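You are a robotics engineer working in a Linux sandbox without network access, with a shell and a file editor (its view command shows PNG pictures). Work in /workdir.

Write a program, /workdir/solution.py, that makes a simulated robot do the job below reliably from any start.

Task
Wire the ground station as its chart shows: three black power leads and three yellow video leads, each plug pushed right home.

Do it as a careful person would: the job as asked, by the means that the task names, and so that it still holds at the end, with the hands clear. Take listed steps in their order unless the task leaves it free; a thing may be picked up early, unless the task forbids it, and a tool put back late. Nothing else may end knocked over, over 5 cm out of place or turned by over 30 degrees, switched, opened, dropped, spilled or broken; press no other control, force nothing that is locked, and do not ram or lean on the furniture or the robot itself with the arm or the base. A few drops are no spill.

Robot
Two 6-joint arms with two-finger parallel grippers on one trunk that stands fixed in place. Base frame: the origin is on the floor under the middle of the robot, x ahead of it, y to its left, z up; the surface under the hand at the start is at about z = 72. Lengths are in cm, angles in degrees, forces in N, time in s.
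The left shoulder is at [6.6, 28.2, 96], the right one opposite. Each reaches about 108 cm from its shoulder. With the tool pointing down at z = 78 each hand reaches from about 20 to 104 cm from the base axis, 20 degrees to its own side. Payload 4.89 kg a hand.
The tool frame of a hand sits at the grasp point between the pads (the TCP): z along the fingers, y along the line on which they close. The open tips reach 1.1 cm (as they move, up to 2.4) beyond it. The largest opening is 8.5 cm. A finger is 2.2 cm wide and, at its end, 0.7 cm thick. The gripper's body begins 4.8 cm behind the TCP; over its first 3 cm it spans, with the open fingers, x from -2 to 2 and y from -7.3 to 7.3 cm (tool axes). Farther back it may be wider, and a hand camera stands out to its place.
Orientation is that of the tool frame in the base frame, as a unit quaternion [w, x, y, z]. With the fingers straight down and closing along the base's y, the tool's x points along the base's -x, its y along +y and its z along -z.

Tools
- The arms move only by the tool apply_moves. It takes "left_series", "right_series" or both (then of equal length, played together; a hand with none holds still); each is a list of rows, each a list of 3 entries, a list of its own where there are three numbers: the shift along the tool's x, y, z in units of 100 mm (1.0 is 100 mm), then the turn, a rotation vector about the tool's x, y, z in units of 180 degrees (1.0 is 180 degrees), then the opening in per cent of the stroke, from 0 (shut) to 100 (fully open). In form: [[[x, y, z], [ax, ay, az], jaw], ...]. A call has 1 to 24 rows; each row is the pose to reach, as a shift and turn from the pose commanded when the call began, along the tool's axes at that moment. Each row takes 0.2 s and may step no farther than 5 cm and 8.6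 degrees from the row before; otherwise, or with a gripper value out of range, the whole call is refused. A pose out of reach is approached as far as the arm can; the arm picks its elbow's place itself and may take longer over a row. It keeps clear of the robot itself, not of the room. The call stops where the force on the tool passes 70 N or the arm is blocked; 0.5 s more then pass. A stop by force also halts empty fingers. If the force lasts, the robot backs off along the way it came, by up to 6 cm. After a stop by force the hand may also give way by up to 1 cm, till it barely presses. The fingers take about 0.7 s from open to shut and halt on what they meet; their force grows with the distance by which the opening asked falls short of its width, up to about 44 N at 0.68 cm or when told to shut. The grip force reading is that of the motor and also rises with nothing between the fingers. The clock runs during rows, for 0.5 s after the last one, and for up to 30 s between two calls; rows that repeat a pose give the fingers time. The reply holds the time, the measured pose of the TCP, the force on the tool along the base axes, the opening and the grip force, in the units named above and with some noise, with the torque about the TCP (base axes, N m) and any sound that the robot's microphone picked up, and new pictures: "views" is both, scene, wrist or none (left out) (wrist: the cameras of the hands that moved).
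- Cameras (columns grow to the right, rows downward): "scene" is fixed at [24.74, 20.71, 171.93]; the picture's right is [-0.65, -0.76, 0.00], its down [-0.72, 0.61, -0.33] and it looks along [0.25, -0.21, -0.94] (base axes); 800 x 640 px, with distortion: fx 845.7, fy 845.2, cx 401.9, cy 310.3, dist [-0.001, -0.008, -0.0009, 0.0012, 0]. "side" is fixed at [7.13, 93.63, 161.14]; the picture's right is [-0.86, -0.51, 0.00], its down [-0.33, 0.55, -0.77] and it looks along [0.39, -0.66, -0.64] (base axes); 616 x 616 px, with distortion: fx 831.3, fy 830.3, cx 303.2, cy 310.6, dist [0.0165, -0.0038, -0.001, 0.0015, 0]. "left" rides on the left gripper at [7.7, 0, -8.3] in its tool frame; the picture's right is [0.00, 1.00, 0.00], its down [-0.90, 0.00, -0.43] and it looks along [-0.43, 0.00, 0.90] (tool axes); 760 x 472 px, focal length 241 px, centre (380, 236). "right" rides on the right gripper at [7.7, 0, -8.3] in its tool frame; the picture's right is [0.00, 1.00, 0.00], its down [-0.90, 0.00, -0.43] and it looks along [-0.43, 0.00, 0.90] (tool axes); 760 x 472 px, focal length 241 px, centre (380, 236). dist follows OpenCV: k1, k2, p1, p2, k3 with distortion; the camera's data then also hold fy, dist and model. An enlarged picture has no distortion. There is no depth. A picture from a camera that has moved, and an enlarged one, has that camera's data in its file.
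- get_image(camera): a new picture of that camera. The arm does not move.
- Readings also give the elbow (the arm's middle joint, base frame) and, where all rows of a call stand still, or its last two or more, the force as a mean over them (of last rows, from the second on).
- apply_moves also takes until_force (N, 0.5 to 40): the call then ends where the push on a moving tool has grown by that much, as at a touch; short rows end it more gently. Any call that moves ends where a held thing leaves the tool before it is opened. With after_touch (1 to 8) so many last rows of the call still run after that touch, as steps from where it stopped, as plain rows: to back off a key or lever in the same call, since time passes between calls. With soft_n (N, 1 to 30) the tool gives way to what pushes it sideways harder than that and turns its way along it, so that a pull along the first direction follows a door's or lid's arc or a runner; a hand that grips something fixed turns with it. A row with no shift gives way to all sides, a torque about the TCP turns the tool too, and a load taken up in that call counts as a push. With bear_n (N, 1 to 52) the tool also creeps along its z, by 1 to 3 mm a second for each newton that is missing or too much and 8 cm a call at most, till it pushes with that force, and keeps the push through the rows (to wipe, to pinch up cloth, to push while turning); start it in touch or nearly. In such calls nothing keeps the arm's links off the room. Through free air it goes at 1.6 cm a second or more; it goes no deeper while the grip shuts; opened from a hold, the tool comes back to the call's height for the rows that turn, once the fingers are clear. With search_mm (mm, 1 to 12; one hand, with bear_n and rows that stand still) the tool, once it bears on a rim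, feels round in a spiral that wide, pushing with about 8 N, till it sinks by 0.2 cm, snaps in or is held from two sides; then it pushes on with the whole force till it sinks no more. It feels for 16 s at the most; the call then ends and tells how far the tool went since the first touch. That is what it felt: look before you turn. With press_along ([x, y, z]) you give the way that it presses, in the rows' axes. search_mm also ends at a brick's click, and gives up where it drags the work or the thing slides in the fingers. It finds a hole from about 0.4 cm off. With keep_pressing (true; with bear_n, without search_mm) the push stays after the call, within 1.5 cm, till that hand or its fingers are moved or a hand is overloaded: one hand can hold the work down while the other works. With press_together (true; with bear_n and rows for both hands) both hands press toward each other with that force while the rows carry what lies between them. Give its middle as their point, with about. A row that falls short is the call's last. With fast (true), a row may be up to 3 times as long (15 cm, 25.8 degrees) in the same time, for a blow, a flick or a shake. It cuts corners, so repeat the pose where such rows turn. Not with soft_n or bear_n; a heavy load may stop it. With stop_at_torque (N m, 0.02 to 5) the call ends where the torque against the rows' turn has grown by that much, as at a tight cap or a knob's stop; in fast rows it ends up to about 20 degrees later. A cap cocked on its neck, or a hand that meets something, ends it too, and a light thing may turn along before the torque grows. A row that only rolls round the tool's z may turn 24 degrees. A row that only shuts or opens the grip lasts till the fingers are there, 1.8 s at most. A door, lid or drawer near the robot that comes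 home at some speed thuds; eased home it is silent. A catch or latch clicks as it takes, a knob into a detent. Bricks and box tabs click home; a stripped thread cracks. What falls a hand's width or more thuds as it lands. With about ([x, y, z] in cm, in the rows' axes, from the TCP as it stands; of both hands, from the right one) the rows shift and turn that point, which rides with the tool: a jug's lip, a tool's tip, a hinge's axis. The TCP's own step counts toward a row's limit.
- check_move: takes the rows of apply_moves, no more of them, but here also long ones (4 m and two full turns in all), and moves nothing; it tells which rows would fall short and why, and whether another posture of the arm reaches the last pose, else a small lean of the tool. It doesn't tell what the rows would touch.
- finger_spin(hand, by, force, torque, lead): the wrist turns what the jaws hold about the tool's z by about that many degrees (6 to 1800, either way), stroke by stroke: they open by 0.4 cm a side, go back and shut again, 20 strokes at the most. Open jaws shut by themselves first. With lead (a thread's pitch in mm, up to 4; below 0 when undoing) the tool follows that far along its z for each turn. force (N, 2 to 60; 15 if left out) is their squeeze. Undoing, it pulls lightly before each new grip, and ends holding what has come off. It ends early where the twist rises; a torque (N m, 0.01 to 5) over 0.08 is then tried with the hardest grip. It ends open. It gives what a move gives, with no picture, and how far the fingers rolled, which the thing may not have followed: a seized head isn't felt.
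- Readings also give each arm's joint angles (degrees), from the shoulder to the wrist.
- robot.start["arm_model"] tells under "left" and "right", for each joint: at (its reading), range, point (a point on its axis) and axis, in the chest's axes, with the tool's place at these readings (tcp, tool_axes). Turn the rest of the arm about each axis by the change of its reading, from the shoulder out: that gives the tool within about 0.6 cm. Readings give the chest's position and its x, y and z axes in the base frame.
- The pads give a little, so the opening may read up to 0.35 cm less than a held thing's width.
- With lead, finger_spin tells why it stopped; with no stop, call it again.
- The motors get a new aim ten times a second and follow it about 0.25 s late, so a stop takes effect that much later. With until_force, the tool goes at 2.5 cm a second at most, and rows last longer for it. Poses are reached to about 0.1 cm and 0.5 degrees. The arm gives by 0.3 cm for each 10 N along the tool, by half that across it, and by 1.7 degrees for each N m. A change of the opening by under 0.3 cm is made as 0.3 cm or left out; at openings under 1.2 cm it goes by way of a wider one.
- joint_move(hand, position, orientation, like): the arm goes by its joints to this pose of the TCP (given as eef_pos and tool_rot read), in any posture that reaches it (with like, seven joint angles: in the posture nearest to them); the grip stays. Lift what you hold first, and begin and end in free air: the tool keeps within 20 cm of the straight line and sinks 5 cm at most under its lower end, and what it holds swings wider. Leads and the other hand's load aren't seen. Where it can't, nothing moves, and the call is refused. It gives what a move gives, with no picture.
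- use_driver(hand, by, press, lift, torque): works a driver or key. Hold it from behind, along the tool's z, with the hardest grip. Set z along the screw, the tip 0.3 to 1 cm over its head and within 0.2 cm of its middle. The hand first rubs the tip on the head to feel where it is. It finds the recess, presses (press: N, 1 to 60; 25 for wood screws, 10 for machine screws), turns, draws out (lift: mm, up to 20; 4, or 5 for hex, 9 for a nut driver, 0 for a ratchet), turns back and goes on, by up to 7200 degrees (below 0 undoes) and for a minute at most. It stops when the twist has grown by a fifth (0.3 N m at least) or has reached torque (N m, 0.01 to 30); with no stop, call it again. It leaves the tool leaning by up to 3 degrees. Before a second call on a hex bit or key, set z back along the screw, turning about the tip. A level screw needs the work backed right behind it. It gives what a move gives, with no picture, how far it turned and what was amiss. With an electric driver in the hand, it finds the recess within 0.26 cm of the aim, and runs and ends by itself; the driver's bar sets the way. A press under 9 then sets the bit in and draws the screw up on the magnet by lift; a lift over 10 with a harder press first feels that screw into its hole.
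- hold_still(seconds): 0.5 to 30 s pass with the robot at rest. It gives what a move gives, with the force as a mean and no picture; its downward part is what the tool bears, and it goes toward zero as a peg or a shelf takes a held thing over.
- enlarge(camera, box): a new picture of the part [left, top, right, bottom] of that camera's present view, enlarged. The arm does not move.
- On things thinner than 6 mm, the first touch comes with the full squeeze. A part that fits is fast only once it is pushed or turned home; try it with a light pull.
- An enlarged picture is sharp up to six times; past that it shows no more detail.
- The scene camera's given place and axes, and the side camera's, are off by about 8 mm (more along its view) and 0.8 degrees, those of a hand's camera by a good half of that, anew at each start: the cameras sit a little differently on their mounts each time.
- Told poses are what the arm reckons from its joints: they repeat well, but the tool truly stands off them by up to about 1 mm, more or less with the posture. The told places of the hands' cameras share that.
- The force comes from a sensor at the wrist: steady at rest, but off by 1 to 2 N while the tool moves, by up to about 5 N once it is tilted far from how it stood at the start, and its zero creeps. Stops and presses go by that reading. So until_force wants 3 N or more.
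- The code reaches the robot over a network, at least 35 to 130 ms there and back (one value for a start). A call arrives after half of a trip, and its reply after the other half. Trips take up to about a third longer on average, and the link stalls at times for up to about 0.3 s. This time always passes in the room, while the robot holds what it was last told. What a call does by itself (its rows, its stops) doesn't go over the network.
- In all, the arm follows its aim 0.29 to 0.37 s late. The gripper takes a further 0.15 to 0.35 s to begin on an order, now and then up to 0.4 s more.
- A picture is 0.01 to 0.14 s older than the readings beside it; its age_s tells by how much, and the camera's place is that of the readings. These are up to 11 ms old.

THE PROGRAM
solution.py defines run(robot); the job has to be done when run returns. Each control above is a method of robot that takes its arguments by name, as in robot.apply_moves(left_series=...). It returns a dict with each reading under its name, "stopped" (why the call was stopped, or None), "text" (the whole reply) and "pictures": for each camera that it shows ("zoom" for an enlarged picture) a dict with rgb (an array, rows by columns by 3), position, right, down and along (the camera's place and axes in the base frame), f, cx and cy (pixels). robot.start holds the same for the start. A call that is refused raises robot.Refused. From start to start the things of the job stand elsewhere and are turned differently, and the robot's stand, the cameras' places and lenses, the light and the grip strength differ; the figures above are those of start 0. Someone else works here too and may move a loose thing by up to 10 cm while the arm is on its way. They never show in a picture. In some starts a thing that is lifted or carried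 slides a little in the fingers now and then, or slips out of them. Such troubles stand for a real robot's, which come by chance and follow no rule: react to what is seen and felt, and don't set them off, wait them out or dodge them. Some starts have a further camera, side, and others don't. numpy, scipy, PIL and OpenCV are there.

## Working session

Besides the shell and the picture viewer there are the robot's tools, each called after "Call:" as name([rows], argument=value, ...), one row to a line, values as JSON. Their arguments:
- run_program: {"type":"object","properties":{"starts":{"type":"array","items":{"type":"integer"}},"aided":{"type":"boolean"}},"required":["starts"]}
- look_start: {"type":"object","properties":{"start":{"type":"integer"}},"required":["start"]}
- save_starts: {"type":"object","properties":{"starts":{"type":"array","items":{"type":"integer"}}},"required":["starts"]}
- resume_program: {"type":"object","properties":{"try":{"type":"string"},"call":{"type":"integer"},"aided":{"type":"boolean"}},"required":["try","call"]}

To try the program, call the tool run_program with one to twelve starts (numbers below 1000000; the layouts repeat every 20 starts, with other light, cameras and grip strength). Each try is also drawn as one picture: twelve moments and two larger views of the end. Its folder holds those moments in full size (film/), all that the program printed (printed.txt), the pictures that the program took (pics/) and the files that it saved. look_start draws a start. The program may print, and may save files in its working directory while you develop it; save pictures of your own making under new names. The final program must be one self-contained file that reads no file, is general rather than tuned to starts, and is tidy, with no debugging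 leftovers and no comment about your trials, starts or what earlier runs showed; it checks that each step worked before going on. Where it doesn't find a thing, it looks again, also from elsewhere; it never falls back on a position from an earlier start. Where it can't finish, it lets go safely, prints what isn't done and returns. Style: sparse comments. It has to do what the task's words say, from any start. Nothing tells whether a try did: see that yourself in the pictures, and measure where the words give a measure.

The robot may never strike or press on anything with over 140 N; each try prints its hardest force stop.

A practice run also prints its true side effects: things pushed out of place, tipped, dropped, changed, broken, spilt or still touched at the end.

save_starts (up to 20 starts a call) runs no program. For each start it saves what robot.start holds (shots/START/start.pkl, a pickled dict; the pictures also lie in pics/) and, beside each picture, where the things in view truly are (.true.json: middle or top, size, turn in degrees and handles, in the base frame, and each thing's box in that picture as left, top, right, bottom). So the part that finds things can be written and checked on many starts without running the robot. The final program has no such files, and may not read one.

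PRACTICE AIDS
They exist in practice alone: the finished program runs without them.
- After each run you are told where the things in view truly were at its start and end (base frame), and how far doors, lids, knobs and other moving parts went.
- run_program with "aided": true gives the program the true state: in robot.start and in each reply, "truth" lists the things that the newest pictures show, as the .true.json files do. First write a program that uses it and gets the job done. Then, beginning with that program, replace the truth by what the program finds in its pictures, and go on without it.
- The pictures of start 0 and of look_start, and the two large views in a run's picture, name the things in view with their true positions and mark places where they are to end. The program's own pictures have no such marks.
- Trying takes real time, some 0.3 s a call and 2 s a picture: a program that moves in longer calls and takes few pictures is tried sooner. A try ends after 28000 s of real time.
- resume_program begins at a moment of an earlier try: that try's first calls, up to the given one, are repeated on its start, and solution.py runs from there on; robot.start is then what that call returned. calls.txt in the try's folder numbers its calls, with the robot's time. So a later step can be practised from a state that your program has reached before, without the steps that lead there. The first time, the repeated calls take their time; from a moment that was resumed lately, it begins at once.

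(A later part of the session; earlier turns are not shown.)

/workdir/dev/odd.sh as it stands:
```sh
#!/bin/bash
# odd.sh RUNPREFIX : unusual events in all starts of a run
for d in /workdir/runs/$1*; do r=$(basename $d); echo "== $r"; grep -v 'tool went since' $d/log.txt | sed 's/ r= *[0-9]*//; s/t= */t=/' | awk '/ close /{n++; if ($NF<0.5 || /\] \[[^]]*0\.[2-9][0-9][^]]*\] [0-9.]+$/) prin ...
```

Call:
run_program(starts=[14,16,19,27,5,34,36,39,25,20,23,26], aided=true)

```text
start 14: the program ran to its end; ended at 1005 s after 484 calls; force stops 0; side effects: none; picture: runs/020_start14/film.png
truly, at the start (base frame, cm): power lead middle [41.5, 12.9, 72.3]; power plug middle [42.6, 2.6, 72.6], turned -90.0 degrees; power plug middle [45.8, 3.5, 72.6], turned -64.0 degrees; power lead middle [47.8, 2.6, 72.5]; power plug middle [47.5, -7.6, 72.6], turned -173.0 degrees; power plug middle [50.8, -7.3, 72.6], turned -170.0 degrees; power lead middle [53.2, 2.7, 72.3]; power plug middle [56.0, -7.4, 72.6], turned -72.0 degrees; power plug middle [59.1, -5.9, 72.6], turned -51.0 degrees; video lead middle [40.2, -32.3, 72.4]; video plug middle [42.0, -21.3, 72.6], turned 164.0 degrees; video plug middle [46.4, -23.8, 72.6], turned 151.0 degrees; video lead middle [45.3, -24.9, 72.3]; video plug middle [44.2, -14.8, 72.6], turned 173.0 degrees; video plug middle [47.7, -14.1, 72.6], turned -26.0 degrees; video lead middle [59.1, -25.5, 72.2]
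truly, at the end (base frame, cm): power lead middle [60.2, -1.4, 83.5]; power plug middle [65.3, -5.6, 76.9], turned 77.0 degrees; power plug middle [65.5, 2.5, 76.9], turned -44.0 degrees; power lead middle [61.4, -22.8, 78.5]; power plug middle [65.8, -30.0, 76.8], turned 70.0 degrees; power plug middle [65.4, -15.3, 76.8], turned -57.0 degrees; power lead middle [63.2, 0.0, 84.3]; power plug middle [65.4, -10.5, 76.8], turned 100.0 degrees; power plug middle [65.6, 10.5, 76.8], turned -73.0 degrees; video lead middle [69.7, -0.2, 84.8]; video plug middle [70.6, 10.5, 76.6], turned 86.0 degrees; video plug middle [71.7, -10.5, 76.6], turned -104.0 degrees; video lead middle [68.3, -2.1, 86.2]; video plug middle [70.6, 2.5, 76.6], turned 77.0 degrees; video plug middle [71.7, -5.7, 76.6], turned -94.0 degrees; video lead middle [64.8, -16.7, 78.9]

start 16: the program ran to its end; ended at 992 s after 481 calls; force stops 0; side effects: none; picture: runs/020_start16/film.png
truly, at the start (base frame, cm): power lead middle [35.8, 21.3, 72.3]; power plug middle [31.5, 11.8, 72.6], turned -102.0 degrees; power plug middle [34.8, 10.9, 72.6], turned -108.0 degrees; power lead middle [40.9, 13.1, 72.3]; power plug middle [37.9, 3.2, 72.6], turned -94.0 degrees; power plug middle [41.3, 2.7, 72.6], turned -100.0 degrees; power lead middle [48.2, 7.2, 72.3]; power plug middle [47.2, -3.2, 72.6], turned -83.0 degrees; power plug middle [50.6, -3.0, 72.6], turned -89.0 degrees; video lead middle [39.0, -27.9, 72.3]; video plug middle [32.1, -19.8, 72.6], turned 9.0 degrees; video plug middle [35.0, -18.1, 72.6], turned -138.0 degrees; video lead middle [35.5, -15.4, 72.7]; video plug middle [38.2, -5.3, 72.6], turned 169.0 degrees; video plug middle [41.2, -6.7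, 72.6], turned 172.0 degrees; video lead middle [49.2, -23.4, 72.2]
truly, at the end (base frame, cm): power lead middle [61.2, 4.3, 81.2]; power plug middle [55.6, 7.5, 76.8], turned -64.0 degrees; power plug middle [55.4, -0.7, 76.8], turned 122.0 degrees; power lead middle [53.9, 4.9, 84.8]; power plug middle [55.4, -5.5, 76.8], turned 103.0 degrees; power plug middle [55.6, 15.5, 76.8], turned -78.0 degrees; power lead middle [53.3, -17.7, 85.5]; power plug middle [55.8, -25.0, 76.8], turned 96.0 degrees; power plug middle [55.4, -10.3, 76.8], turned -73.0 degrees; video lead middle [58.3, 4.3, 80.3]; video plug middle [60.6, 15.5, 76.6], turned 71.0 degrees; video plug middle [61.7, -5.5, 76.6], turned -90.0 degrees; video lead middle [56.3, 3.4, 78.0]; video plug middle [60.6, 7.5, 76.6], turned 112.0 degrees; video plug middle [61.7, -0.7, 76.6], turned -121.0 degrees; video lead middle [54.9, -11.6, 78.9]

start 19: the program ran to its end; ended at 1107 s after 526 calls; force stops 0; side effects: none; picture: runs/020_start19/film.png
truly, at the start (base frame, cm): power lead middle [44.3, 14.5, 72.2]; power plug middle [45.3, 4.2, 72.6], turned 5.0 degrees; power plug middle [48.6, 5.1, 72.6], turned -5.0 degrees; power lead middle [51.6, 21.4, 72.3]; power plug middle [52.9, 11.1, 72.6], turned -99.0 degrees; power plug middle [56.2, 12.1, 72.6], turned 8.0 degrees; power lead middle [58.2, 12.1, 72.2]; power plug middle [56.8, 1.6, 72.6], turned -149.0 degrees; power plug middle [60.0, 2.8, 72.6], turned -19.0 degrees; video lead middle [44.7, -20.0, 72.3]; video plug middle [45.2, -9.4, 72.6], turned -60.0 degrees; video plug middle [48.5, -10.1, 72.6], turned -159.0 degrees; video lead middle [55.5, -19.0, 72.3]; video plug middle [52.9, -8.7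, 72.6], turned -68.0 degrees; video plug middle [56.3, -8.4, 72.6], turned -101.0 degrees; video lead middle [61.5, -16.0, 72.3]
truly, at the end (base frame, cm): power lead middle [69.1, 10.0, 84.9]; power plug middle [70.5, -0.5, 76.8], turned 103.0 degrees; power plug middle [70.6, 20.5, 76.8], turned -79.0 degrees; power lead middle [65.2, 8.3, 83.4]; power plug middle [70.3, 4.3, 76.9], turned 74.0 degrees; power plug middle [70.5, 12.5, 76.9], turned -51.0 degrees; power lead middle [75.6, -11.5, 82.5]; power plug middle [70.8, -20.0, 76.8], turned -141.0 degrees; power plug middle [70.4, -5.3, 76.8], turned 177.0 degrees; video lead middle [78.6, -12.5, 82.5]; video plug middle [70.8, -14.0, 76.6], turned -107.0 degrees; video plug middle [76.7, -5.3, 76.6], turned 52.0 degrees; video lead middle [72.5, 9.7, 79.7]; video plug middle [75.6, 20.5, 76.6], turned 102.0 degrees; video plug middle [76.7, -0.5, 76.6], turned -119.0 degrees; video lead middle [71.1, 7.4, 78.6]

start 27: the program ran to its end; ended at 1001 s after 485 calls; force stops 0; side effects: none; picture: runs/020_start27/film.png
truly, at the start (base frame, cm): power lead middle [40.1, 10.3, 72.3]; power plug middle [40.9, 0.0, 72.6], turned -73.0 degrees; power plug middle [44.2, 0.8, 72.6], turned -79.0 degrees; power lead middle [48.7, 14.5, 72.3]; power plug middle [47.6, 4.2, 72.6], turned -84.0 degrees; power plug middle [51.0, 4.3, 72.6], turned -90.0 degrees; power lead middle [57.7, 9.3, 72.3]; power plug middle [56.8, -1.1, 72.6], turned -82.0 degrees; power plug middle [60.2, -0.8, 72.6], turned -88.0 degrees; video lead middle [40.9, -29.9, 72.3]; video plug middle [39.7, -19.3, 72.6], turned -37.0 degrees; video plug middle [43.1, -19.5, 72.6], turned -149.0 degrees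; video lead middle [50.6, -20.1, 72.3]; video plug middle [47.9, -9.9, 72.6], turned -28.0 degrees; video plug middle [51.3, -9.5, 72.6], turned -140.0 degrees; video lead middle [57.9, -20.2, 72.3]
truly, at the end (base frame, cm): power lead middle [71.4, 2.6, 82.2]; power plug middle [65.4, -0.7, 76.8], turned 96.0 degrees; power plug middle [65.6, 7.5, 76.8], turned -76.0 degrees; power lead middle [69.5, 5.3, 82.5]; power plug middle [65.6, 15.5, 76.8], turned -71.0 degrees; power plug middle [65.4, -5.5, 76.8], turned 130.0 degrees; power lead middle [61.8, -17.8, 84.1]; power plug middle [65.8, -25.0, 76.8], turned 92.0 degrees; power plug middle [65.4, -10.3, 76.8], turned -67.0 degrees; video lead middle [66.0, 2.3, 78.4]; video plug middle [70.6, 7.5, 76.6], turned 76.0 degrees; video plug middle [71.7, -0.7, 76.6], turned -96.0 degrees; video lead middle [73.4, -17.7, 82.5]; video plug middle [65.8, -19.0, 76.6], turned -108.0 degrees; video plug middle [71.7, -10.3, 76.6], turned 54.0 degrees; video lead middle [68.3, 4.4, 79.9]

start 5: the program ran to its end; ended at 1119 s after 517 calls; force stops 0; side effects: none; picture: runs/020_start5/film.png
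truly, at the start (base frame, cm): power lead middle [50.7, 19.5, 72.3]; power plug middle [46.0, 9.8, 72.6], turned -20.0 degrees; power plug middle [49.5, 9.5, 72.6], turned -31.0 degrees; power lead middle [56.0, 26.1, 72.3]; power plug middle [53.0, 16.3, 72.7], turned 57.0 degrees; power plug middle [56.2, 15.7, 72.6], turned -29.0 degrees; power lead middle [60.0, 16.8, 72.2]; power plug middle [60.5, 6.2, 72.6], turned -121.0 degrees; power plug middle [63.6, 7.4, 72.6], turned 0.0 degrees; video lead middle [50.0, -14.7, 72.3]; video plug middle [45.5, -5.0, 72.6], turned 14.0 degrees; video plug middle [48.8, -4.2, 72.6], turned 16.0 degrees; video lead middle [50.4, -18.6, 72.5]; video plug middle [53.1, -8.0, 72.6], turned -16.0 degrees; video plug middle [57.8, -10.8, 72.6], turned -27.0 degrees; video lead middle [64.0, -17.6, 72.2]
truly, at the end (base frame, cm): power lead middle [74.0, -9.9, 83.1]; power plug middle [70.4, -0.3, 76.8], turned -135.0 degrees; power plug middle [70.8, -15.0, 76.8], turned 75.0 degrees; power lead middle [74.6, 15.4, 81.8]; power plug middle [70.6, 25.5, 76.8], turned -72.0 degrees; power plug middle [70.4, 4.5, 76.8], turned 131.0 degrees; power lead middle [64.6, 14.8, 76.5]; power plug middle [70.3, 9.4, 76.9], turned 82.0 degrees; power plug middle [70.5, 17.5, 76.9], turned -76.0 degrees; video lead middle [81.4, 15.1, 80.2]; video plug middle [75.6, 17.5, 76.6], turned 66.0 degrees; video plug middle [76.7, 9.3, 76.6], turned -84.0 degrees; video lead middle [79.7, 15.4, 80.6]; video plug middle [75.6, 25.5, 76.6], turned -149.0 degrees; video plug middle [76.7, 4.5, 76.6], turned 134.0 degrees; video lead middle [69.5, -1.8, 78.8]
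advance: stopped in row 11 (right hand): the held thing left the tool; the commanded pose is now the measured one
advance: the fingers did not close on one plug

start 34: the program ran to its end; ended at 1051 s after 491 calls; force stops 0; side effects: none; picture: runs/020_start34/film.png
truly, at the start (base frame, cm): power lead middle [41.5, 12.9, 72.3]; power plug middle [42.6, 2.6, 72.6], turned -90.0 degrees; power plug middle [45.8, 3.5, 72.6], turned -64.0 degrees; power lead middle [47.8, 2.6, 72.5]; power plug middle [47.5, -7.6, 72.6], turned -173.0 degrees; power plug middle [50.8, -7.3, 72.6], turned -170.0 degrees; power lead middle [53.2, 2.7, 72.3]; power plug middle [56.0, -7.4, 72.6], turned -72.0 degrees; power plug middle [59.1, -5.9, 72.6], turned -51.0 degrees; video lead middle [40.2, -32.3, 72.4]; video plug middle [42.0, -21.3, 72.6], turned 164.0 degrees; video plug middle [46.4, -23.8, 72.6], turned 151.0 degrees; video lead middle [45.3, -24.9, 72.3]; video plug middle [44.2, -14.8, 72.6], turned 173.0 degrees; video plug middle [47.7, -14.1, 72.6], turned -26.0 degrees; video lead middle [59.1, -25.5, 72.2]
truly, at the end (base frame, cm): power lead middle [59.6, -1.4, 81.6]; power plug middle [65.3, -5.6, 76.9], turned 75.0 degrees; power plug middle [65.5, 2.5, 76.9], turned -50.0 degrees; power lead middle [61.1, -22.8, 79.2]; power plug middle [65.8, -30.0, 76.8], turned 73.0 degrees; power plug middle [65.4, -15.3, 76.8], turned -58.0 degrees; power lead middle [63.2, -0.1, 84.3]; power plug middle [65.4, -10.5, 76.8], turned 98.0 degrees; power plug middle [65.6, 10.5, 76.8], turned -72.0 degrees; video lead middle [75.1, 0.6, 80.0]; video plug middle [71.7, -10.5, 76.6], turned -52.0 degrees; video plug middle [70.6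, 10.5, 76.6], turned 110.0 degrees; video lead middle [66.1, -2.3, 83.7]; video plug middle [70.6, 2.5, 76.6], turned 82.0 degrees; video plug middle [71.7, -5.7, 76.6], turned -98.0 degrees; video lead middle [64.9, -16.5, 79.5]

start 36: the program ran to its end; ended at 1017 s after 488 calls; force stops 0; side effects: none; picture: runs/020_start36/film.png
truly, at the start (base frame, cm): power lead middle [35.8, 21.3, 72.3]; power plug middle [31.5, 11.8, 72.6], turned -102.0 degrees; power plug middle [34.8, 10.9, 72.6], turned -108.0 degrees; power lead middle [40.9, 13.1, 72.3]; power plug middle [37.9, 3.2, 72.6], turned -94.0 degrees; power plug middle [41.3, 2.7, 72.6], turned -100.0 degrees; power lead middle [48.2, 7.2, 72.3]; power plug middle [47.2, -3.2, 72.6], turned -83.0 degrees; power plug middle [50.6, -3.0, 72.6], turned -89.0 degrees; video lead middle [39.0, -27.9, 72.3]; video plug middle [32.1, -19.8, 72.6], turned 9.0 degrees; video plug middle [35.0, -18.1, 72.6], turned -138.0 degrees; video lead middle [35.5, -15.4, 72.7]; video plug middle [38.2, -5.3, 72.6], turned 169.0 degrees; video plug middle [41.2, -6.7, 72.6], turned 172.0 degrees; video lead middle [49.2, -23.4, 72.2]
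truly, at the end (base frame, cm): power lead middle [61.2, 4.3, 81.2]; power plug middle [55.6, 7.5, 76.8], turned -65.0 degrees; power plug middle [55.4, -0.7, 76.8], turned 124.0 degrees; power lead middle [52.0, 5.1, 81.2]; power plug middle [55.4, -5.5, 76.8], turned 82.0 degrees; power plug middle [55.6, 15.5, 76.8], turned -63.0 degrees; power lead middle [53.6, -17.6, 85.7]; power plug middle [55.8, -25.0, 76.8], turned 99.0 degrees; power plug middle [55.4, -10.3, 76.8], turned -75.0 degrees; video lead middle [58.4, 4.5, 80.0]; video plug middle [60.6, 15.5, 76.6], turned 71.0 degrees; video plug middle [61.7, -5.5, 76.6], turned -91.0 degrees; video lead middle [56.3, 3.4, 78.0]; video plug middle [60.6, 7.5, 76.6], turned 109.0 degrees; video plug middle [61.7, -0.7, 76.6], turned -122.0 degrees; video lead middle [54.8, -11.5, 79.1]

start 39: the program ran to its end; ended at 1452 s after 708 calls; force stops 0; side effects: none; picture: runs/020_start39/film.png
truly, at the start (base frame, cm): power lead middle [44.3, 14.5, 72.2]; power plug middle [45.3, 4.2, 72.6], turned 5.0 degrees; power plug middle [48.6, 5.1, 72.6], turned -5.0 degrees; power lead middle [51.6, 21.4, 72.3]; power plug middle [52.9, 11.1, 72.6], turned -99.0 degrees; power plug middle [56.2, 12.1, 72.6], turned 8.0 degrees; power lead middle [58.2, 12.1, 72.2]; power plug middle [56.8, 1.6, 72.6], turned -149.0 degrees; power plug middle [60.0, 2.8, 72.6], turned -19.0 degrees; video lead middle [44.7, -20.0, 72.3]; video plug middle [45.2, -9.4, 72.6], turned -60.0 degrees; video plug middle [48.5, -10.1, 72.6], turned -159.0 degrees; video lead middle [55.5, -19.0, 72.3]; video plug middle [52.9, -8.7, 72.6], turned -68.0 degrees; video plug middle [56.3, -8.4, 72.6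], turned -101.0 degrees; video lead middle [61.5, -16.0, 72.3]
truly, at the end (base frame, cm): power lead middle [74.2, 10.3, 83.3]; power plug middle [70.6, 20.5, 76.8], turned -68.0 degrees; power plug middle [70.4, -0.5, 76.8], turned 127.0 degrees; power lead middle [70.2, 11.3, 78.3]; power plug middle [70.4, 4.3, 76.8], turned 75.0 degrees; power plug middle [70.6, 12.5, 76.8], turned 35.0 degrees; power lead middle [73.9, -13.3, 81.8]; power plug middle [70.4, -5.3, 76.8], turned -92.0 degrees; power plug middle [70.8, -20.0, 76.8], turned 132.0 degrees; video lead middle [80.1, 9.0, 85.4]; video plug middle [75.6, 12.5, 76.6], turned 68.0 degrees; video plug middle [76.7, 4.3, 76.6], turned -90.0 degrees; video lead middle [72.9, 9.9, 78.7]; video plug middle [75.6, 20.5, 76.6], turned 103.0 degrees; video plug middle [76.7, -0.5, 76.6], turned -118.0 degrees; video lead middle [70.5, -6.5, 79.2]
advance: the plug did not go into blue 5 V
advance: the plug did not go into blue 5 V

start 25: the program ran to its end; ended at 990 s after 486 calls; force stops 0; side effects: none; picture: runs/020_start25/film.png
truly, at the start (base frame, cm): power lead middle [50.7, 19.5, 72.3]; power plug middle [46.0, 9.8, 72.6], turned -20.0 degrees; power plug middle [49.5, 9.5, 72.6], turned -31.0 degrees; power lead middle [56.0, 26.1, 72.3]; power plug middle [53.0, 16.3, 72.7], turned 57.0 degrees; power plug middle [56.2, 15.7, 72.6], turned -29.0 degrees; power lead middle [60.0, 16.8, 72.2]; power plug middle [60.5, 6.2, 72.6], turned -121.0 degrees; power plug middle [63.6, 7.4, 72.6], turned 0.0 degrees; video lead middle [50.0, -14.7, 72.3]; video plug middle [45.5, -5.0, 72.6], turned 14.0 degrees; video plug middle [48.8, -4.2, 72.6], turned 16.0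 degrees; video lead middle [50.4, -18.6, 72.5]; video plug middle [53.1, -8.0, 72.6], turned -16.0 degrees; video plug middle [57.8, -10.8, 72.6], turned -27.0 degrees; video lead middle [64.0, -17.6, 72.2]
truly, at the end (base frame, cm): power lead middle [72.9, 12.5, 86.2]; power plug middle [70.4, 9.3, 76.8], turned 111.0 degrees; power plug middle [70.6, 17.5, 76.8], turned -111.0 degrees; power lead middle [68.9, 15.0, 84.8]; power plug middle [70.4, 4.5, 76.8], turned 106.0 degrees; power plug middle [70.6, 25.5, 76.8], turned -77.0 degrees; power lead middle [67.5, -7.6, 85.0]; power plug middle [70.8, -15.0, 76.8], turned 86.0 degrees; power plug middle [70.4, -0.3, 76.8], turned -82.0 degrees; video lead middle [77.4, 13.5, 86.7]; video plug middle [75.6, 17.5, 76.6], turned 52.0 degrees; video plug middle [76.7, 9.3, 76.6], turned -83.0 degrees; video lead middle [75.2, -7.3, 79.2]; video plug middle [76.7, -0.3, 76.6], turned 159.0 degrees; video plug middle [70.8, -9.0, 76.6], turned 111.0 degrees; video lead middle [73.7, 14.7, 79.4]

start 20: the program ran to its end; ended at 1156 s after 565 calls; force stops 0; side effects: none; picture: runs/020_start20/film.png
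truly, at the start (base frame, cm): power lead middle [39.0, 26.1, 72.3]; power plug middle [36.0, 16.2, 72.6], turned -159.0 degrees; power plug middle [39.1, 15.6, 72.6], turned -118.0 degrees; power lead middle [43.0, 12.2, 72.3]; power plug middle [43.3, 1.8, 72.6], turned -128.0 degrees; power plug middle [46.7, 2.5, 72.6], turned -30.0 degrees; power lead middle [54.3, 15.9, 72.2]; power plug middle [51.5, 6.2, 72.6], turned -103.0 degrees; power plug middle [54.8, 5.3, 72.6], turned -38.0 degrees; video lead middle [37.5, -11.2, 72.3]; video plug middle [35.3, -0.8, 72.6], turned -31.0 degrees; video plug middle [38.7, -0.6, 72.6], turned -143.0 degrees; video lead middle [43.7, -15.7, 72.3]; video plug middle [43.4, -5.1, 72.6], turned -42.0 degrees; video plug middle [46.8, -5.5, 72.6], turned -154.0 degrees; video lead middle [53.3, -12.7, 72.2]
truly, at the end (base frame, cm): power lead middle [61.6, 8.7, 86.7]; power plug middle [60.4, 4.3, 76.8], turned 108.0 degrees; power plug middle [60.6, 12.5, 76.8], turned -147.0 degrees; power lead middle [56.8, 10.0, 80.5]; power plug middle [60.4, -0.5, 76.8], turned 88.0 degrees; power plug middle [60.6, 20.5, 76.8], turned -69.0 degrees; power lead middle [56.8, -12.6, 83.5]; power plug middle [60.8, -20.0, 76.8], turned 95.0 degrees; power plug middle [60.4, -5.3, 76.8], turned -61.0 degrees; video lead middle [71.9, 7.8, 80.1]; video plug middle [66.7, 4.3, 76.6], turned -115.0 degrees; video plug middle [65.6, 12.5, 76.6], turned 57.0 degrees; video lead middle [62.9, 9.8, 78.9]; video plug middle [65.6, 20.5, 76.6], turned 102.0 degrees; video plug middle [66.7, -0.5, 76.6], turned -117.0 degrees; video lead middle [59.6, -6.6, 79.3]
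advance: the plug did not go into blue 5 V

start 23: the program ran to its end; ended at 1008 s after 488 calls; force stops 0; side effects: none; picture: runs/020_start23/film.png
truly, at the start (base frame, cm): power lead middle [33.2, 12.0, 72.4]; power plug middle [31.0, 1.9, 72.6], turned 1.0 degrees; power plug middle [34.7, 1.6, 72.6], turned 162.0 degrees; power lead middle [33.1, 4.7, 72.3]; power plug middle [35.3, -5.5, 72.6], turned -150.0 degrees; power plug middle [38.4, -4.2, 72.6], turned -9.0 degrees; power lead middle [48.5, 6.5, 72.3]; power plug middle [46.0, -3.6, 72.6], turned -91.0 degrees; power plug middle [49.4, -3.9, 72.6], turned -97.0 degrees; video lead middle [34.5, -28.6, 72.3]; video plug middle [31.6, -18.4, 72.6], turned -28.0 degrees; video plug middle [35.0, -18.0, 72.6], turned -140.0 degrees; video lead middle [40.0, -25.8, 72.3]; video plug middle [38.3, -15.3, 72.6], turned -30.0 degrees; video plug middle [41.7, -15.3, 72.6], turned -151.0 degrees; video lead middle [44.0, -32.9, 72.3]
truly, at the end (base frame, cm): power lead middle [59.7, -0.5, 82.4]; power plug middle [55.6, 10.5, 76.8], turned -134.0 degrees; power plug middle [55.4, -10.5, 76.8], turned 78.0 degrees; power lead middle [60.5, 1.1, 82.2]; power plug middle [55.6, 2.5, 76.8], turned -73.0 degrees; power plug middle [55.4, -5.7, 76.8], turned 128.0 degrees; power lead middle [53.2, -22.7, 85.5]; power plug middle [55.8, -30.0, 76.8], turned 94.0 degrees; power plug middle [55.4, -15.3, 76.8], turned -72.0 degrees; video lead middle [66.6, -2.6, 83.4]; video plug middle [60.6, 2.5, 76.6], turned 64.0 degrees; video plug middle [61.7, -5.7, 76.6], turned -87.0 degrees; video lead middle [63.4, -22.7, 82.5]; video plug middle [55.8, -24.0, 76.6], turned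 -104.0 degrees; video plug middle [61.7, -15.3, 76.6], turned 50.0 degrees; video lead middle [57.6, -0.3, 79.4]

start 26: the program ran to its end; ended at 1054 s after 494 calls; force stops 0; side effects: none; picture: runs/020_start26/film.png
truly, at the start (base frame, cm): power lead middle [40.6, 30.1, 72.3]; power plug middle [36.9, 20.4, 72.6], turned 169.0 degrees; power plug middle [40.2, 19.7, 72.6], turned 170.0 degrees; power lead middle [43.8, 33.5, 72.3]; power plug middle [44.7, 23.1, 72.6], turned 156.0 degrees; power plug middle [48.0, 23.9, 72.6], turned -159.0 degrees; power lead middle [54.5, 30.6, 72.2]; power plug middle [52.1, 20.9, 72.6], turned -113.0 degrees; power plug middle [55.4, 20.0, 72.6], turned -21.0 degrees; video lead middle [45.7, 0.6, 72.4]; video plug middle [44.3, 11.4, 72.6], turned -1.0 degrees; video plug middle [47.7, 10.7, 72.6], turned 0.0 degrees; video lead middle [45.1, -6.6, 72.2]; video plug middle [42.9, 3.6, 72.6], turned -171.0 degrees; video plug middle [45.8, 4.1, 72.6], turned -169.0 degrees; video lead middle [52.7, -13.4, 72.3]
truly, at the end (base frame, cm): power lead middle [64.6, 20.4, 81.5]; power plug middle [60.6, 30.5, 76.8], turned -62.0 degrees; power plug middle [60.4, 9.5, 76.8], turned 127.0 degrees; power lead middle [60.0, 17.5, 86.7]; power plug middle [60.4, 14.3, 76.8], turned 98.0 degrees; power plug middle [60.6, 22.5, 76.8], turned -71.0 degrees; power lead middle [56.5, -2.5, 82.3]; power plug middle [60.8, -10.0, 76.8], turned 93.0 degrees; power plug middle [60.4, 4.7, 76.8], turned -59.0 degrees; video lead middle [70.0, 19.7, 79.7]; video plug middle [66.7, 9.5, 76.6], turned -102.0 degrees; video plug middle [65.6, 30.5, 76.6], turned 45.0 degrees; video lead middle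 [59.7, 3.3, 78.8]; video plug middle [66.7, 4.7, 76.6], turned 102.0 degrees; video plug middle [60.8, -4.0, 76.6], turned -117.0 degrees; video lead middle [61.1, 17.4, 79.4]
```

```bash
cd /workdir && dev/odd.sh 020 170
```

```text
== 020_start14
 229 t=470    [seat] stopped in row 2 (left hand): the force on the tool changed by as much as was asked; the commanded pose now li
 230 t=472    [seat] stopped in row 2 (left hand): the force on the tool changed by as much as was asked; the commanded pose now li
 305 t=629    [seat] stopped in row 2 (right hand): the force on the tool changed by as much as was asked; the commanded pose now l
 306 t=630    [seat] stopped in row 2 (right hand): the force on the tool changed by as much as was asked; the commanded pose now l
 320 t=662    [seat] stopped in row 2 (left hand): the force on the tool changed by as much as was asked; the commanded pose now li
 326 t=671    [rise] stopped in row 13 (left hand): the force on the tool changed by as much as was asked; the commanded pose now l
 384 t=796    [seat] stopped in row 2 (right hand): the force on the tool changed by as much as was asked; the commanded pose now l
 385 t=798    [seat] stopped in row 2 (right hand): the force on the tool changed by as much as was asked; the commanded pose now l
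 459 t=952    [seat] stopped in row 2 (left hand): the force on the tool changed by as much as was asked; the commanded pose now li
 460 t=953    [seat] stopped in row 2 (left hand): the force on the tool changed by as much as was asked; the commanded pose now li
 474 t=985    [seat] stopped in row 2 (right hand): the force on the tool changed by as much as was asked; the commanded pose now l
 475 t=986    [seat] stopped in row 2 (right hand): the force on the tool changed by as much as was asked; the commanded pose now l
close 12 hanging 12
== 020_start16
 168 t=351    [seat] stopped in row 2 (left hand): the force on the tool changed by as much as was asked; the commanded pose now li
 169 t=353    [seat] stopped in row 2 (left hand): the force on the tool changed by as much as was asked; the commanded pose now li
 229 t=473    [seat] stopped in row 2 (left hand): the force on the tool changed by as much as was asked; the commanded pose now li
 230 t=474    [seat] stopped in row 2 (left hand): the force on the tool changed by as much as was asked; the commanded pose now li
 231 t=475    [seat] stopped in row 2 (left hand): the force on the tool changed by as much as was asked; the commanded pose now li
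 381 t=785    [seat] stopped in row 2 (right hand): the force on the tool changed by as much as was asked; the commanded pose now l
 382 t=786    [seat] stopped in row 2 (right hand): the force on the tool changed by as much as was asked; the commanded pose now l
 396 t=817    [seat] stopped in row 2 (left hand): the force on the tool changed by as much as was asked; the commanded pose now li
 456 t=939    [seat] stopped in row 2 (left hand): the force on the tool changed by as much as was asked; the commanded pose now li
 457 t=940    [seat] stopped in row 2 (left hand): the force on the tool changed by as much as was asked; the commanded pose now li
 471 t=972    [seat] stopped in row 2 (right hand): the force on the tool changed by as much as was asked; the commanded pose now l
 472 t=973    [seat] stopped in row 2 (right hand): the force on the tool changed by as much as was asked; the commanded pose now l
close 12 hanging 12
== 020_start19
  80 t=170    [seat] stopped in row 2 (right hand): the force on the tool changed by as much as was asked; the commanded pose now l
  81 t=172    [seat] stopped in row 2 (right hand): the force on the tool changed by as much as was asked; the commanded pose now l
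  82 t=173    [seat] stopped in row 2 (right hand): the force on the tool changed by as much as was asked; the commanded pose now l
  83 t=174    [seat] stopped in row 2 (right hand): the force on the tool changed by as much as was asked; the commanded pose now l
  83 t=174 search 0.05
 157 t=330    [seat] stopped in row 2 (right hand): the force on the tool changed by as much as was asked; the commanded pose now l
 158 t=332    [seat] stopped in row 2 (right hand): the force on the tool changed by as much as was asked; the commanded pose now l
 159 t=333    [seat] stopped in row 2 (right hand): the force on the tool changed by as much as was asked; the commanded pose now l
 160 t=334    [seat] stopped in row 2 (right hand): the force on the tool changed by as much as was asked; the commanded pose now l
 160 t=334 search 0.09
 238 t=508    [seat] stopped in row 2 (left hand): the force on the tool changed by as much as was asked; the commanded pose now li
 239 t=510    [seat] stopped in row 2 (left hand): the force on the tool changed by as much as was asked; the commanded pose now li
 240 t=511    [seat] stopped in row 2 (left hand): the force on the tool changed by as much as was asked; the commanded pose now li
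 242 t=514 pushed [0.17 -0.04 0.51] False
 250 t=528    [seat] stopped in row 2 (left hand): the force on the tool changed by as much as was asked; the commanded pose now li
 251 t=529    [seat] stopped in row 2 (left hand): the force on the tool changed by as much as was asked; the commanded pose now li
 252 t=530    [seat] stopped in row 2 (left hand): the force on the tool changed by as much as was asked; the commanded pose now li
 253 t=531    [seat] stopped in row 2 (left hand): the force on the tool changed by as much as was asked; the commanded pose now li
 253 t=531 search -0.12
 266 t=565    [seat] stopped in row 2 (right hand): the force on the tool changed by as much as was asked; the commanded pose now l
 325 t=687 socket hub 5 V None
 330 t=698    [seat] stopped in row 2 (right hand): the force on the tool changed by as much as was asked; the commanded pose now l
 331 t=700    [seat] stopped in row 2 (right hand): the force on the tool changed by as much as was asked; the commanded pose now l
 345 t=731    [seat] stopped in row 2 (left hand): the force on the tool changed by as much as was asked; the commanded pose now li
 346 t=732    [seat] stopped in row 2 (left hand): the force on the tool changed by as much as was asked; the commanded pose now li
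 347 t=734    [seat] stopped in row 2 (left hand): the force on the tool changed by as much as was asked; the commanded pose now li
 353 t=743    [rise] stopped in row 14 (left hand): the force on the tool changed by as much as was asked; the commanded pose now l
 412 t=870    [seat] stopped in row 2 (right hand): the force on the tool changed by as much as was asked; the commanded pose now l
 413 t=871    [seat] stopped in row 2 (right hand): the force on the tool changed by as much as was asked; the commanded pose now l
 414 t=872    [seat] stopped in row 2 (right hand): the force on the tool changed by as much as was asked; the commanded pose now l
 415 t=873    [seat] stopped in row 2 (right hand): the force on the tool changed by as much as was asked; the commanded pose now l
 429 t=904    [seat] stopped in row 2 (left hand): the force on the tool changed by as much as was asked; the commanded pose now li
 430 t=906    [seat] stopped in row 2 (left hand): the force on the tool changed by as much as was asked; the commanded pose now li
 499 t=1051    [seat] stopped in row 2 (left hand): the force on the tool changed by as much as was asked; the commanded pose now li
 500 t=1052    [seat] stopped in row 2 (left hand): the force on the tool changed by as much as was asked; the commanded pose now li
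 501 t=1053    [seat] stopped in row 2 (left hand): the force on the tool changed by as much as was asked; the commanded pose now li
 513 t=1082 grasp right [0.04 -0.16 0.05] 0.53 1.22
 515 t=1084    [seat] stopped in row 2 (right hand): the force on the tool changed by as much as was asked; the commanded pose now l
 516 t=1086    [seat] stopped in row 2 (right hand): the force on the tool changed by as much as was asked; the commanded pose now l
 517 t=1086    [seat] stopped in row 2 (right hand): the force on the tool changed by as much as was asked; the commanded pose now l
 518 t=1087    [seat] stopped in row 1 (right hand): the force on the tool changed by as much as was asked; the commanded pose now l
 518 t=1087 search 0.03
close 12 hanging 13
== 020_start20
  72 t=151 grasp left [0.00 -0.07 0.00] 0.57 1.24
  94 t=199    [seat] stopped in row 2 (left hand): the force on the tool changed by as much as was asked; the commanded pose now li
  95 t=200    [seat] stopped in row 2 (left hand): the force on the tool changed by as much as was asked; the commanded pose now li
  96 t=201    [seat] stopped in row 2 (left hand): the force on the tool changed by as much as was asked; the commanded pose now li
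  97 t=202    [seat] stopped in row 2 (left hand): the force on the tool changed by as much as was asked; the commanded pose now li
  97 t=202 search -0.05
 306 t=634    [seat] stopped in row 2 (right hand): the force on the tool changed by as much as was asked; the commanded pose now l
 307 t=636    [seat] stopped in row 2 (right hand): the force on the tool changed by as much as was asked; the commanded pose now l
 321 t=667    [seat] stopped in row 2 (left hand): the force on the tool changed by as much as was asked; the commanded pose now li
 326 t=673 gap blue 5 V 0.28
 329 t=678    [draw_out] heard: pop
 333 t=682    [seat] stopped in row 8 (left hand): the force on the tool changed by as much as was asked; the commanded pose now li
 336 t=685    [seat] stopped in row 2 (left hand): the force on the tool changed by as much as was asked; the commanded pose now li
 337 t=686    [seat] stopped in row 2 (left hand): the force on the tool changed by as much as was asked; the commanded pose now li
 338 t=688    [seat] stopped in row 2 (left hand): the force on the tool changed by as much as was asked; the commanded pose now li
 339 t=689    [seat] stopped in row 2 (left hand): the force on the tool changed by as much as was asked; the commanded pose now li
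 339 t=689 search -0.20
 342 t=700 pushed [0.32 0.03 0.45] False
 350 t=715    [seat] stopped in row 2 (left hand): the force on the tool changed by as much as was asked; the commanded pose now li
 351 t=716    [seat] stopped in row 2 (left hand): the force on the tool changed by as much as was asked; the commanded pose now li
 352 t=717    [seat] stopped in row 2 (left hand): the force on the tool changed by as much as was asked; the commanded pose now li
 353 t=718    [seat] stopped in row 2 (left hand): the force on the tool changed by as much as was asked; the commanded pose now li
 353 t=718 search 0.01
 356 t=730 pushed [0.68 -0.15 0.31] False
 359 t=732 grasp left [-0.20 -0.11 -0.34] 0.83 1.20
 359 t=732 TROUBLE advance the plug did not go into blue 5 V
 367 t=754    [draw_out] heard: pop
 392 t=798    [seat] stopped in row 2 (right hand): the force on the tool changed by as much as was asked; the commanded pose now l
 481 t=984    [seat] stopped in row 2 (left hand): the force on the tool changed by as much as was asked; the commanded pose now li
 482 t=985    [seat] stopped in row 2 (left hand): the force on the tool changed by as much as was asked; the commanded pose now li
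 542 t=1105    [seat] stopped in row 2 (left hand): the force on the tool changed by as much as was asked; the commanded pose now li
 554 t=1134 grasp right [0.30 0.06 0.31] 0.70 1.24
 556 t=1137    [seat] stopped in row 2 (right hand): the force on the tool changed by as much as was asked; the commanded pose now l
close 13 hanging 13
== 020_start23
  81 t=167    [seat] stopped in row 2 (right hand): the force on the tool changed by as much as was asked; the commanded pose now l
  82 t=168    [seat] stopped in row 2 (right hand): the force on the tool changed by as much as was asked; the commanded pose now l
 157 t=325    [seat] stopped in row 2 (right hand): the force on the tool changed by as much as was asked; the commanded pose now l
 158 t=326    [seat] stopped in row 2 (right hand): the force on the tool changed by as much as was asked; the commanded pose now l
 232 t=477    [seat] stopped in row 2 (left hand): the force on the tool changed by as much as was asked; the commanded pose now li
 233 t=478    [seat] stopped in row 2 (left hand): the force on the tool changed by as much as was asked; the commanded pose now li
 308 t=634    [seat] stopped in row 2 (right hand): the force on the tool changed by as much as was asked; the commanded pose now l
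 309 t=635    [seat] stopped in row 2 (right hand): the force on the tool changed by as much as was asked; the commanded pose now l
 310 t=637    [seat] stopped in row 2 (right hand): the force on the tool changed by as much as was asked; the commanded pose now l
 311 t=638    [seat] stopped in row 2 (right hand): the force on the tool changed by as much as was asked; the commanded pose now l
 311 t=638 search -0.06
 324 t=671    [seat] stopped in row 2 (left hand): the force on the tool changed by as much as was asked; the commanded pose now li
 325 t=672    [seat] stopped in row 2 (left hand): the force on the tool changed by as much as was asked; the commanded pose now li
 388 t=802    [seat] stopped in row 2 (right hand): the force on the tool changed by as much as was asked; the commanded pose now l
 389 t=804    [seat] stopped in row 2 (right hand): the force on the tool changed by as much as was asked; the commanded pose now l
 403 t=834    [seat] stopped in row 2 (left hand): the force on the tool changed by as much as was asked; the commanded pose now li
 404 t=835    [seat] stopped in row 2 (left hand): the force on the tool changed by as much as was asked; the commanded pose now li
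 464 t=956    [seat] stopped in row 2 (left hand): the force on the tool changed by as much as was asked; the commanded pose now li
 465 t=957    [seat] stopped in row 2 (left hand): the force on the tool changed by as much as was asked; the commanded pose now li
 479 t=988    [seat] stopped in row 2 (right hand): the force on the tool changed by as much as was asked; the commanded pose now l
close 12 hanging 12
== 020_start25
  95 t=197    [seat] stopped in row 2 (left hand): the force on the tool changed by as much as was asked; the commanded pose now li
 157 t=320    [seat] stopped in row 2 (right hand): the force on the tool changed by as much as was asked; the commanded pose now l
 158 t=321    [seat] stopped in row 2 (right hand): the force on the tool changed by as much as was asked; the commanded pose now l
 159 t=322    [seat] stopped in row 2 (right hand): the force on the tool changed by as much as was asked; the commanded pose now l
 193 t=406    [pinch] stopped in row 6 (right hand): the force on the tool changed by as much as was asked; the commanded pose now l
 325 t=664    [seat] stopped in row 2 (left hand): the force on the tool changed by as much as was asked; the commanded pose now li
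 326 t=665    [seat] stopped in row 2 (left hand): the force on the tool changed by as much as was asked; the commanded pose now li
 476 t=970    [seat] stopped in row 2 (right hand): the force on the tool changed by as much as was asked; the commanded pose now l
< truncated lines 140-187 >
...e tool changed by as much as was asked; the commanded pose now l
 482 t=1032    [seat] stopped in row 2 (right hand): the force on the tool changed by as much as was asked; the commanded pose now l
close 12 hanging 12
== 020_start36
  81 t=175    [seat] stopped in row 2 (right hand): the force on the tool changed by as much as was asked; the commanded pose now l
  82 t=176    [seat] stopped in row 2 (right hand): the force on the tool changed by as much as was asked; the commanded pose now l
  83 t=177    [seat] stopped in row 2 (right hand): the force on the tool changed by as much as was asked; the commanded pose now l
 157 t=331    [seat] stopped in row 2 (right hand): the force on the tool changed by as much as was asked; the commanded pose now l
 158 t=332    [seat] stopped in row 2 (right hand): the force on the tool changed by as much as was asked; the commanded pose now l
 159 t=333    [seat] stopped in row 2 (right hand): the force on the tool changed by as much as was asked; the commanded pose now l
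 160 t=334    [seat] stopped in row 2 (right hand): the force on the tool changed by as much as was asked; the commanded pose now l
 160 t=334 search -0.03
 247 t=519    [seat] stopped in row 2 (right hand): the force on the tool changed by as much as was asked; the commanded pose now l
 248 t=520    [seat] stopped in row 2 (right hand): the force on the tool changed by as much as was asked; the commanded pose now l
 249 t=521    [seat] stopped in row 2 (right hand): the force on the tool changed by as much as was asked; the commanded pose now l
 250 t=522    [seat] stopped in row 2 (right hand): the force on the tool changed by as much as was asked; the commanded pose now l
 250 t=522 search 0.10
 310 t=646    [seat] stopped in row 2 (right hand): the force on the tool changed by as much as was asked; the commanded pose now l
 311 t=647    [seat] stopped in row 2 (right hand): the force on the tool changed by as much as was asked; the commanded pose now l
 325 t=680    [seat] stopped in row 2 (left hand): the force on the tool changed by as much as was asked; the commanded pose now li
 326 t=681    [seat] stopped in row 2 (left hand): the force on the tool changed by as much as was asked; the commanded pose now li
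 387 t=805    [seat] stopped in row 2 (right hand): the force on the tool changed by as much as was asked; the commanded pose now l
 388 t=807    [seat] stopped in row 2 (right hand): the force on the tool changed by as much as was asked; the commanded pose now l
 402 t=839    [seat] stopped in row 2 (left hand): the force on the tool changed by as much as was asked; the commanded pose now li
 403 t=840    [seat] stopped in row 2 (left hand): the force on the tool changed by as much as was asked; the commanded pose now li
 463 t=963    [seat] stopped in row 2 (left hand): the force on the tool changed by as much as was asked; the commanded pose now li
 464 t=964    [seat] stopped in row 2 (left hand): the force on the tool changed by as much as was asked; the commanded pose now li
 465 t=966    [seat] stopped in row 2 (left hand): the force on the tool changed by as much as was asked; the commanded pose now li
 479 t=998    [seat] stopped in row 2 (right hand): the force on the tool changed by as much as was asked; the commanded pose now l
close 12 hanging 12
== 020_start39
  81 t=171    [seat] stopped in row 2 (right hand): the force on the tool changed by as much as was asked; the commanded pose now l
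  82 t=172    [seat] stopped in row 2 (right hand): the force on the tool changed by as much as was asked; the commanded pose now l
  83 t=173    [seat] stopped in row 2 (right hand): the force on the tool changed by as much as was asked; the commanded pose now l
  84 t=174    [seat] stopped in row 2 (right hand): the force on the tool changed by as much as was asked; the commanded pose now l
  84 t=174 search -0.01
  97 t=206    [seat] stopped in row 2 (left hand): the force on the tool changed by as much as was asked; the commanded pose now li
  98 t=207    [seat] stopped in row 2 (left hand): the force on the tool changed by as much as was asked; the commanded pose now li
  99 t=208    [seat] stopped in row 2 (left hand): the force on the tool changed by as much as was asked; the commanded pose now li
 100 t=209    [seat] stopped in row 2 (left hand): the force on the tool changed by as much as was asked; the commanded pose now li
 100 t=209 search -0.00
 160 t=332    [seat] stopped in row 2 (right hand): the force on the tool changed by as much as was asked; the commanded pose now l
 161 t=334    [seat] stopped in row 2 (right hand): the force on the tool changed by as much as was asked; the commanded pose now l
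 175 t=366    [seat] stopped in row 2 (left hand): the force on the tool changed by as much as was asked; the commanded pose now li
 235 t=488    [seat] stopped in row 2 (left hand): the force on the tool changed by as much as was asked; the commanded pose now li
 236 t=489    [seat] stopped in row 2 (left hand): the force on the tool changed by as much as was asked; the commanded pose now li
 237 t=490    [seat] stopped in row 2 (left hand): the force on the tool changed by as much as was asked; the commanded pose now li
 238 t=491    [seat] stopped in row 2 (left hand): the force on the tool changed by as much as was asked; the commanded pose now li
 238 t=491 search 0.05
 312 t=649    [seat] stopped in row 2 (right hand): the force on the tool changed by as much as was asked; the commanded pose now l
 313 t=650    [seat] stopped in row 2 (right hand): the force on the tool changed by as much as was asked; the commanded pose now l
 327 t=682    [seat] stopped in row 2 (left hand): the force on the tool changed by as much as was asked; the commanded pose now li
 328 t=683    [seat] stopped in row 2 (left hand): the force on the tool changed by as much as was asked; the commanded pose now li
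 333 t=688 gap blue 5 V 0.28
 336 t=694    [draw_out] heard: pop
 338 t=694 socket blue 5 V None
 340 t=697    [seat] stopped in row 6 (left hand): the force on the tool changed by as much as was asked; the commanded pose now li
 343 t=700    [seat] stopped in row 2 (left hand): the force on the tool changed by as much as was asked; the commanded pose now li
 344 t=702    [seat] stopped in row 2 (left hand): the force on the tool changed by as much as was asked; the commanded pose now li
 346 t=704 pushed [0.29 -0.13 0.39] False
 354 t=719    [seat] stopped in row 2 (left hand): the force on the tool changed by as much as was asked; the commanded pose now li
 355 t=720    [seat] stopped in row 2 (left hand): the force on the tool changed by as much as was asked; the commanded pose now li
 356 t=721    [seat] stopped in row 2 (left hand): the force on the tool changed by as much as was asked; the commanded pose now li
 357 t=723    [seat] stopped in row 2 (left hand): the force on the tool changed by as much as was asked; the commanded pose now li
 357 t=723 search -0.16
 360 t=735 pushed [0.64 -0.13 0.42] False
 368 t=750    [seat] stopped in row 2 (left hand): the force on the tool changed by as much as was asked; the commanded pose now li
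 369 t=751    [seat] stopped in row 2 (left hand): the force on the tool changed by as much as was asked; the commanded pose now li
 370 t=752    [seat] stopped in row 2 (left hand): the force on the tool changed by as much as was asked; the commanded pose now li
 371 t=753    [seat] stopped in row 2 (left hand): the force on the tool changed by as much as was asked; the commanded pose now li
 371 t=753 search -0.04
 374 t=776 pushed [1.26 -0.32 -0.03] False
 375 t=777 TROUBLE advance the plug did not go into blue 5 V
 383 t=799    [draw_out] heard: pop
 416 t=861    [seat] stopped in row 2 (right hand): the force on the tool changed by as much as was asked; the commanded pose now l
 417 t=862    [seat] stopped in row 2 (right hand): the force on the tool changed by as much as was asked; the commanded pose now l
 429 t=891 socket blue 5 V None
 431 t=894    [seat] stopped in row 4 (left hand): the force on the tool changed by as much as was asked; the commanded pose now li
 434 t=897    [seat] stopped in row 2 (left hand): the force on the tool changed by as much as was asked; the commanded pose now li
 435 t=898    [seat] stopped in row 2 (left hand): the force on the tool changed by as much as was asked; the commanded pose now li
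 436 t=899    [seat] stopped in row 2 (left hand): the force on the tool changed by as much as was asked; the commanded pose now li
 437 t=900    [seat] stopped in row 2 (left hand): the force on the tool changed by as much as was asked; the commanded pose now li
 439 t=903 pushed [0.06 0.02 0.24] False
 442 t=906 socket blue 5 V None
 447 t=918    [seat] stopped in row 2 (left hand): the force on the tool changed by as much as was asked; the commanded pose now li
 448 t=919    [seat] stopped in row 2 (left hand): the force on the tool changed by as much as was asked; the commanded pose now li
 450 t=922 pushed [0.09 0.02 0.21] False
 453 t=924 socket blue 5 V None
 458 t=936    [seat] stopped in row 2 (left hand): the force on the tool changed by as much as was asked; the commanded pose now li
 460 t=939 pushed [0.11 -0.02 0.15] False
 463 t=942 socket blue 5 V None
 468 t=954    [seat] stopped in row 2 (left hand): the force on the tool changed by as much as was asked; the commanded pose now li
 469 t=955    [seat] stopped in row 2 (left hand): the force on the tool changed by as much as was asked; the commanded pose now li
 474 t=960 gap blue 5 V 0.26
 477 t=965    [draw_out] heard: pop
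 477 t=965 TROUBLE advance the plug did not go into blue 5 V
 485 t=987    [draw_out] heard: pop
 518 t=1050    [seat] stopped in row 2 (right hand): the force on the tool changed by as much as was asked; the commanded pose now l
 519 t=1051    [seat] stopped in row 2 (right hand): the force on the tool changed by as much as was asked; the commanded pose now l
 520 t=1052    [seat] stopped in row 2 (right hand): the force on the tool changed by as much as was asked; the commanded pose now l
 521 t=1054    [seat] stopped in row 2 (right hand): the force on the tool changed by as much as was asked; the commanded pose now l
 533 t=1082 socket blue 5 V None
 538 t=1094    [seat] stopped in row 2 (left hand): the force on the tool changed by as much as was asked; the commanded pose now li
 539 t=1095    [seat] stopped in row 2 (left hand): the force on the tool changed by as much as was asked; the commanded pose now li
 540 t=1096    [seat] stopped in row 2 (left hand): the force on the tool changed by as much as was asked; the commanded pose now li
 541 t=1098    [seat] stopped in row 2 (left hand): the force on the tool changed by as much as was asked; the commanded pose now li
 541 t=1098 search -0.08
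 601 t=1227    [seat] stopped in row 2 (right hand): the force on the tool changed by as much as was asked; the commanded pose now l
 602 t=1228    [seat] stopped in row 2 (right hand): the force on the tool changed by as much as was asked; the commanded pose now l
 603 t=1229    [seat] stopped in row 2 (right hand): the force on the tool changed by as much as was asked; the commanded pose now l
 604 t=1230    [seat] stopped in row 2 (right hand): the force on the tool changed by as much as was asked; the commanded pose now l
 604 t=1230 search 0.01
 617 t=1261    [seat] stopped in row 2 (left hand): the force on the tool changed by as much as was asked; the commanded pose now li
 618 t=1263    [seat] stopped in row 2 (left hand): the force on the tool changed by as much as was asked; the commanded pose now li
 676 t=1385 socket hub 12 V None
 681 t=1397    [seat] stopped in row 2 (left hand): the force on the tool changed by as much as was asked; the commanded pose now li
 682 t=1398    [seat] stopped in row 2 (left hand): the force on the tool changed by as much as was asked; the commanded pose now li
 696 t=1429    [seat] stopped in row 2 (right hand): the force on the tool changed by as much as was asked; the commanded pose now l
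 697 t=1430    [seat] stopped in row 2 (right hand): the force on the tool changed by as much as was asked; the commanded pose now l
 698 t=1432    [seat] stopped in row 2 (right hand): the force on the tool changed by as much as was asked; the commanded pose now l
 699 t=1433    [seat] stopped in row 2 (right hand): the force on the tool changed by as much as was asked; the commanded pose now l
close 14 hanging 16
== 020_start5
 172 t=373    [seat] stopped in row 2 (left hand): the force on the tool changed by as much as was asked; the commanded pose now li
 173 t=374    [seat] stopped in row 2 (left hand): the force on the tool changed by as much as was asked; the commanded pose now li
 233 t=498    [seat] stopped in row 2 (left hand): the force on the tool changed by as much as was asked; the commanded pose now li
 234 t=499    [seat] stopped in row 2 (left hand): the force on the tool changed by as much as was asked; the commanded pose now li
 235 t=500    [seat] stopped in row 2 (left hand): the force on the tool changed by as much as was asked; the commanded pose now li
 236 t=501    [seat] stopped in row 2 (left hand): the force on the tool changed by as much as was asked; the commanded pose now li
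 236 t=501 search -0.09
 288 t=626    [retake] stopped in row 11 (right hand): the held thing left the tool
 288 t=626 TROUBLE advance stopped in row 11 (right hand): the held thing left the tool; the commanded pose is now the measured one
 316 t=688    [seat] stopped in row 2 (right hand): the force on the tool changed by as much as was asked; the commanded pose now l
 330 t=720    [seat] stopped in row 2 (left hand): the force on the tool changed by as much as was asked; the commanded pose now li
 331 t=722    [seat] stopped in row 2 (left hand): the force on the tool changed by as much as was asked; the commanded pose now li
 406 t=877    [seat] stopped in row 2 (left hand): the force on the tool changed by as much as was asked; the commanded pose now li
 407 t=878    [seat] stopped in row 2 (left hand): the force on the tool changed by as much as was asked; the commanded pose now li
 427 t=931    [pinch] stopped in row 6 (left hand): the force on the tool changed by as much as was asked; the commanded pose now li
 492 t=1064    [seat] stopped in row 2 (left hand): the force on the tool changed by as much as was asked; the commanded pose now li
 493 t=1066    [seat] stopped in row 2 (left hand): the force on the tool changed by as much as was asked; the commanded pose now li
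 507 t=1098    [seat] stopped in row 2 (right hand): the force on the tool changed by as much as was asked; the commanded pose now l
 508 t=1099    [seat] stopped in row 2 (right hand): the force on the tool changed by as much as was asked; the commanded pose now l
close 13 hanging 12
```

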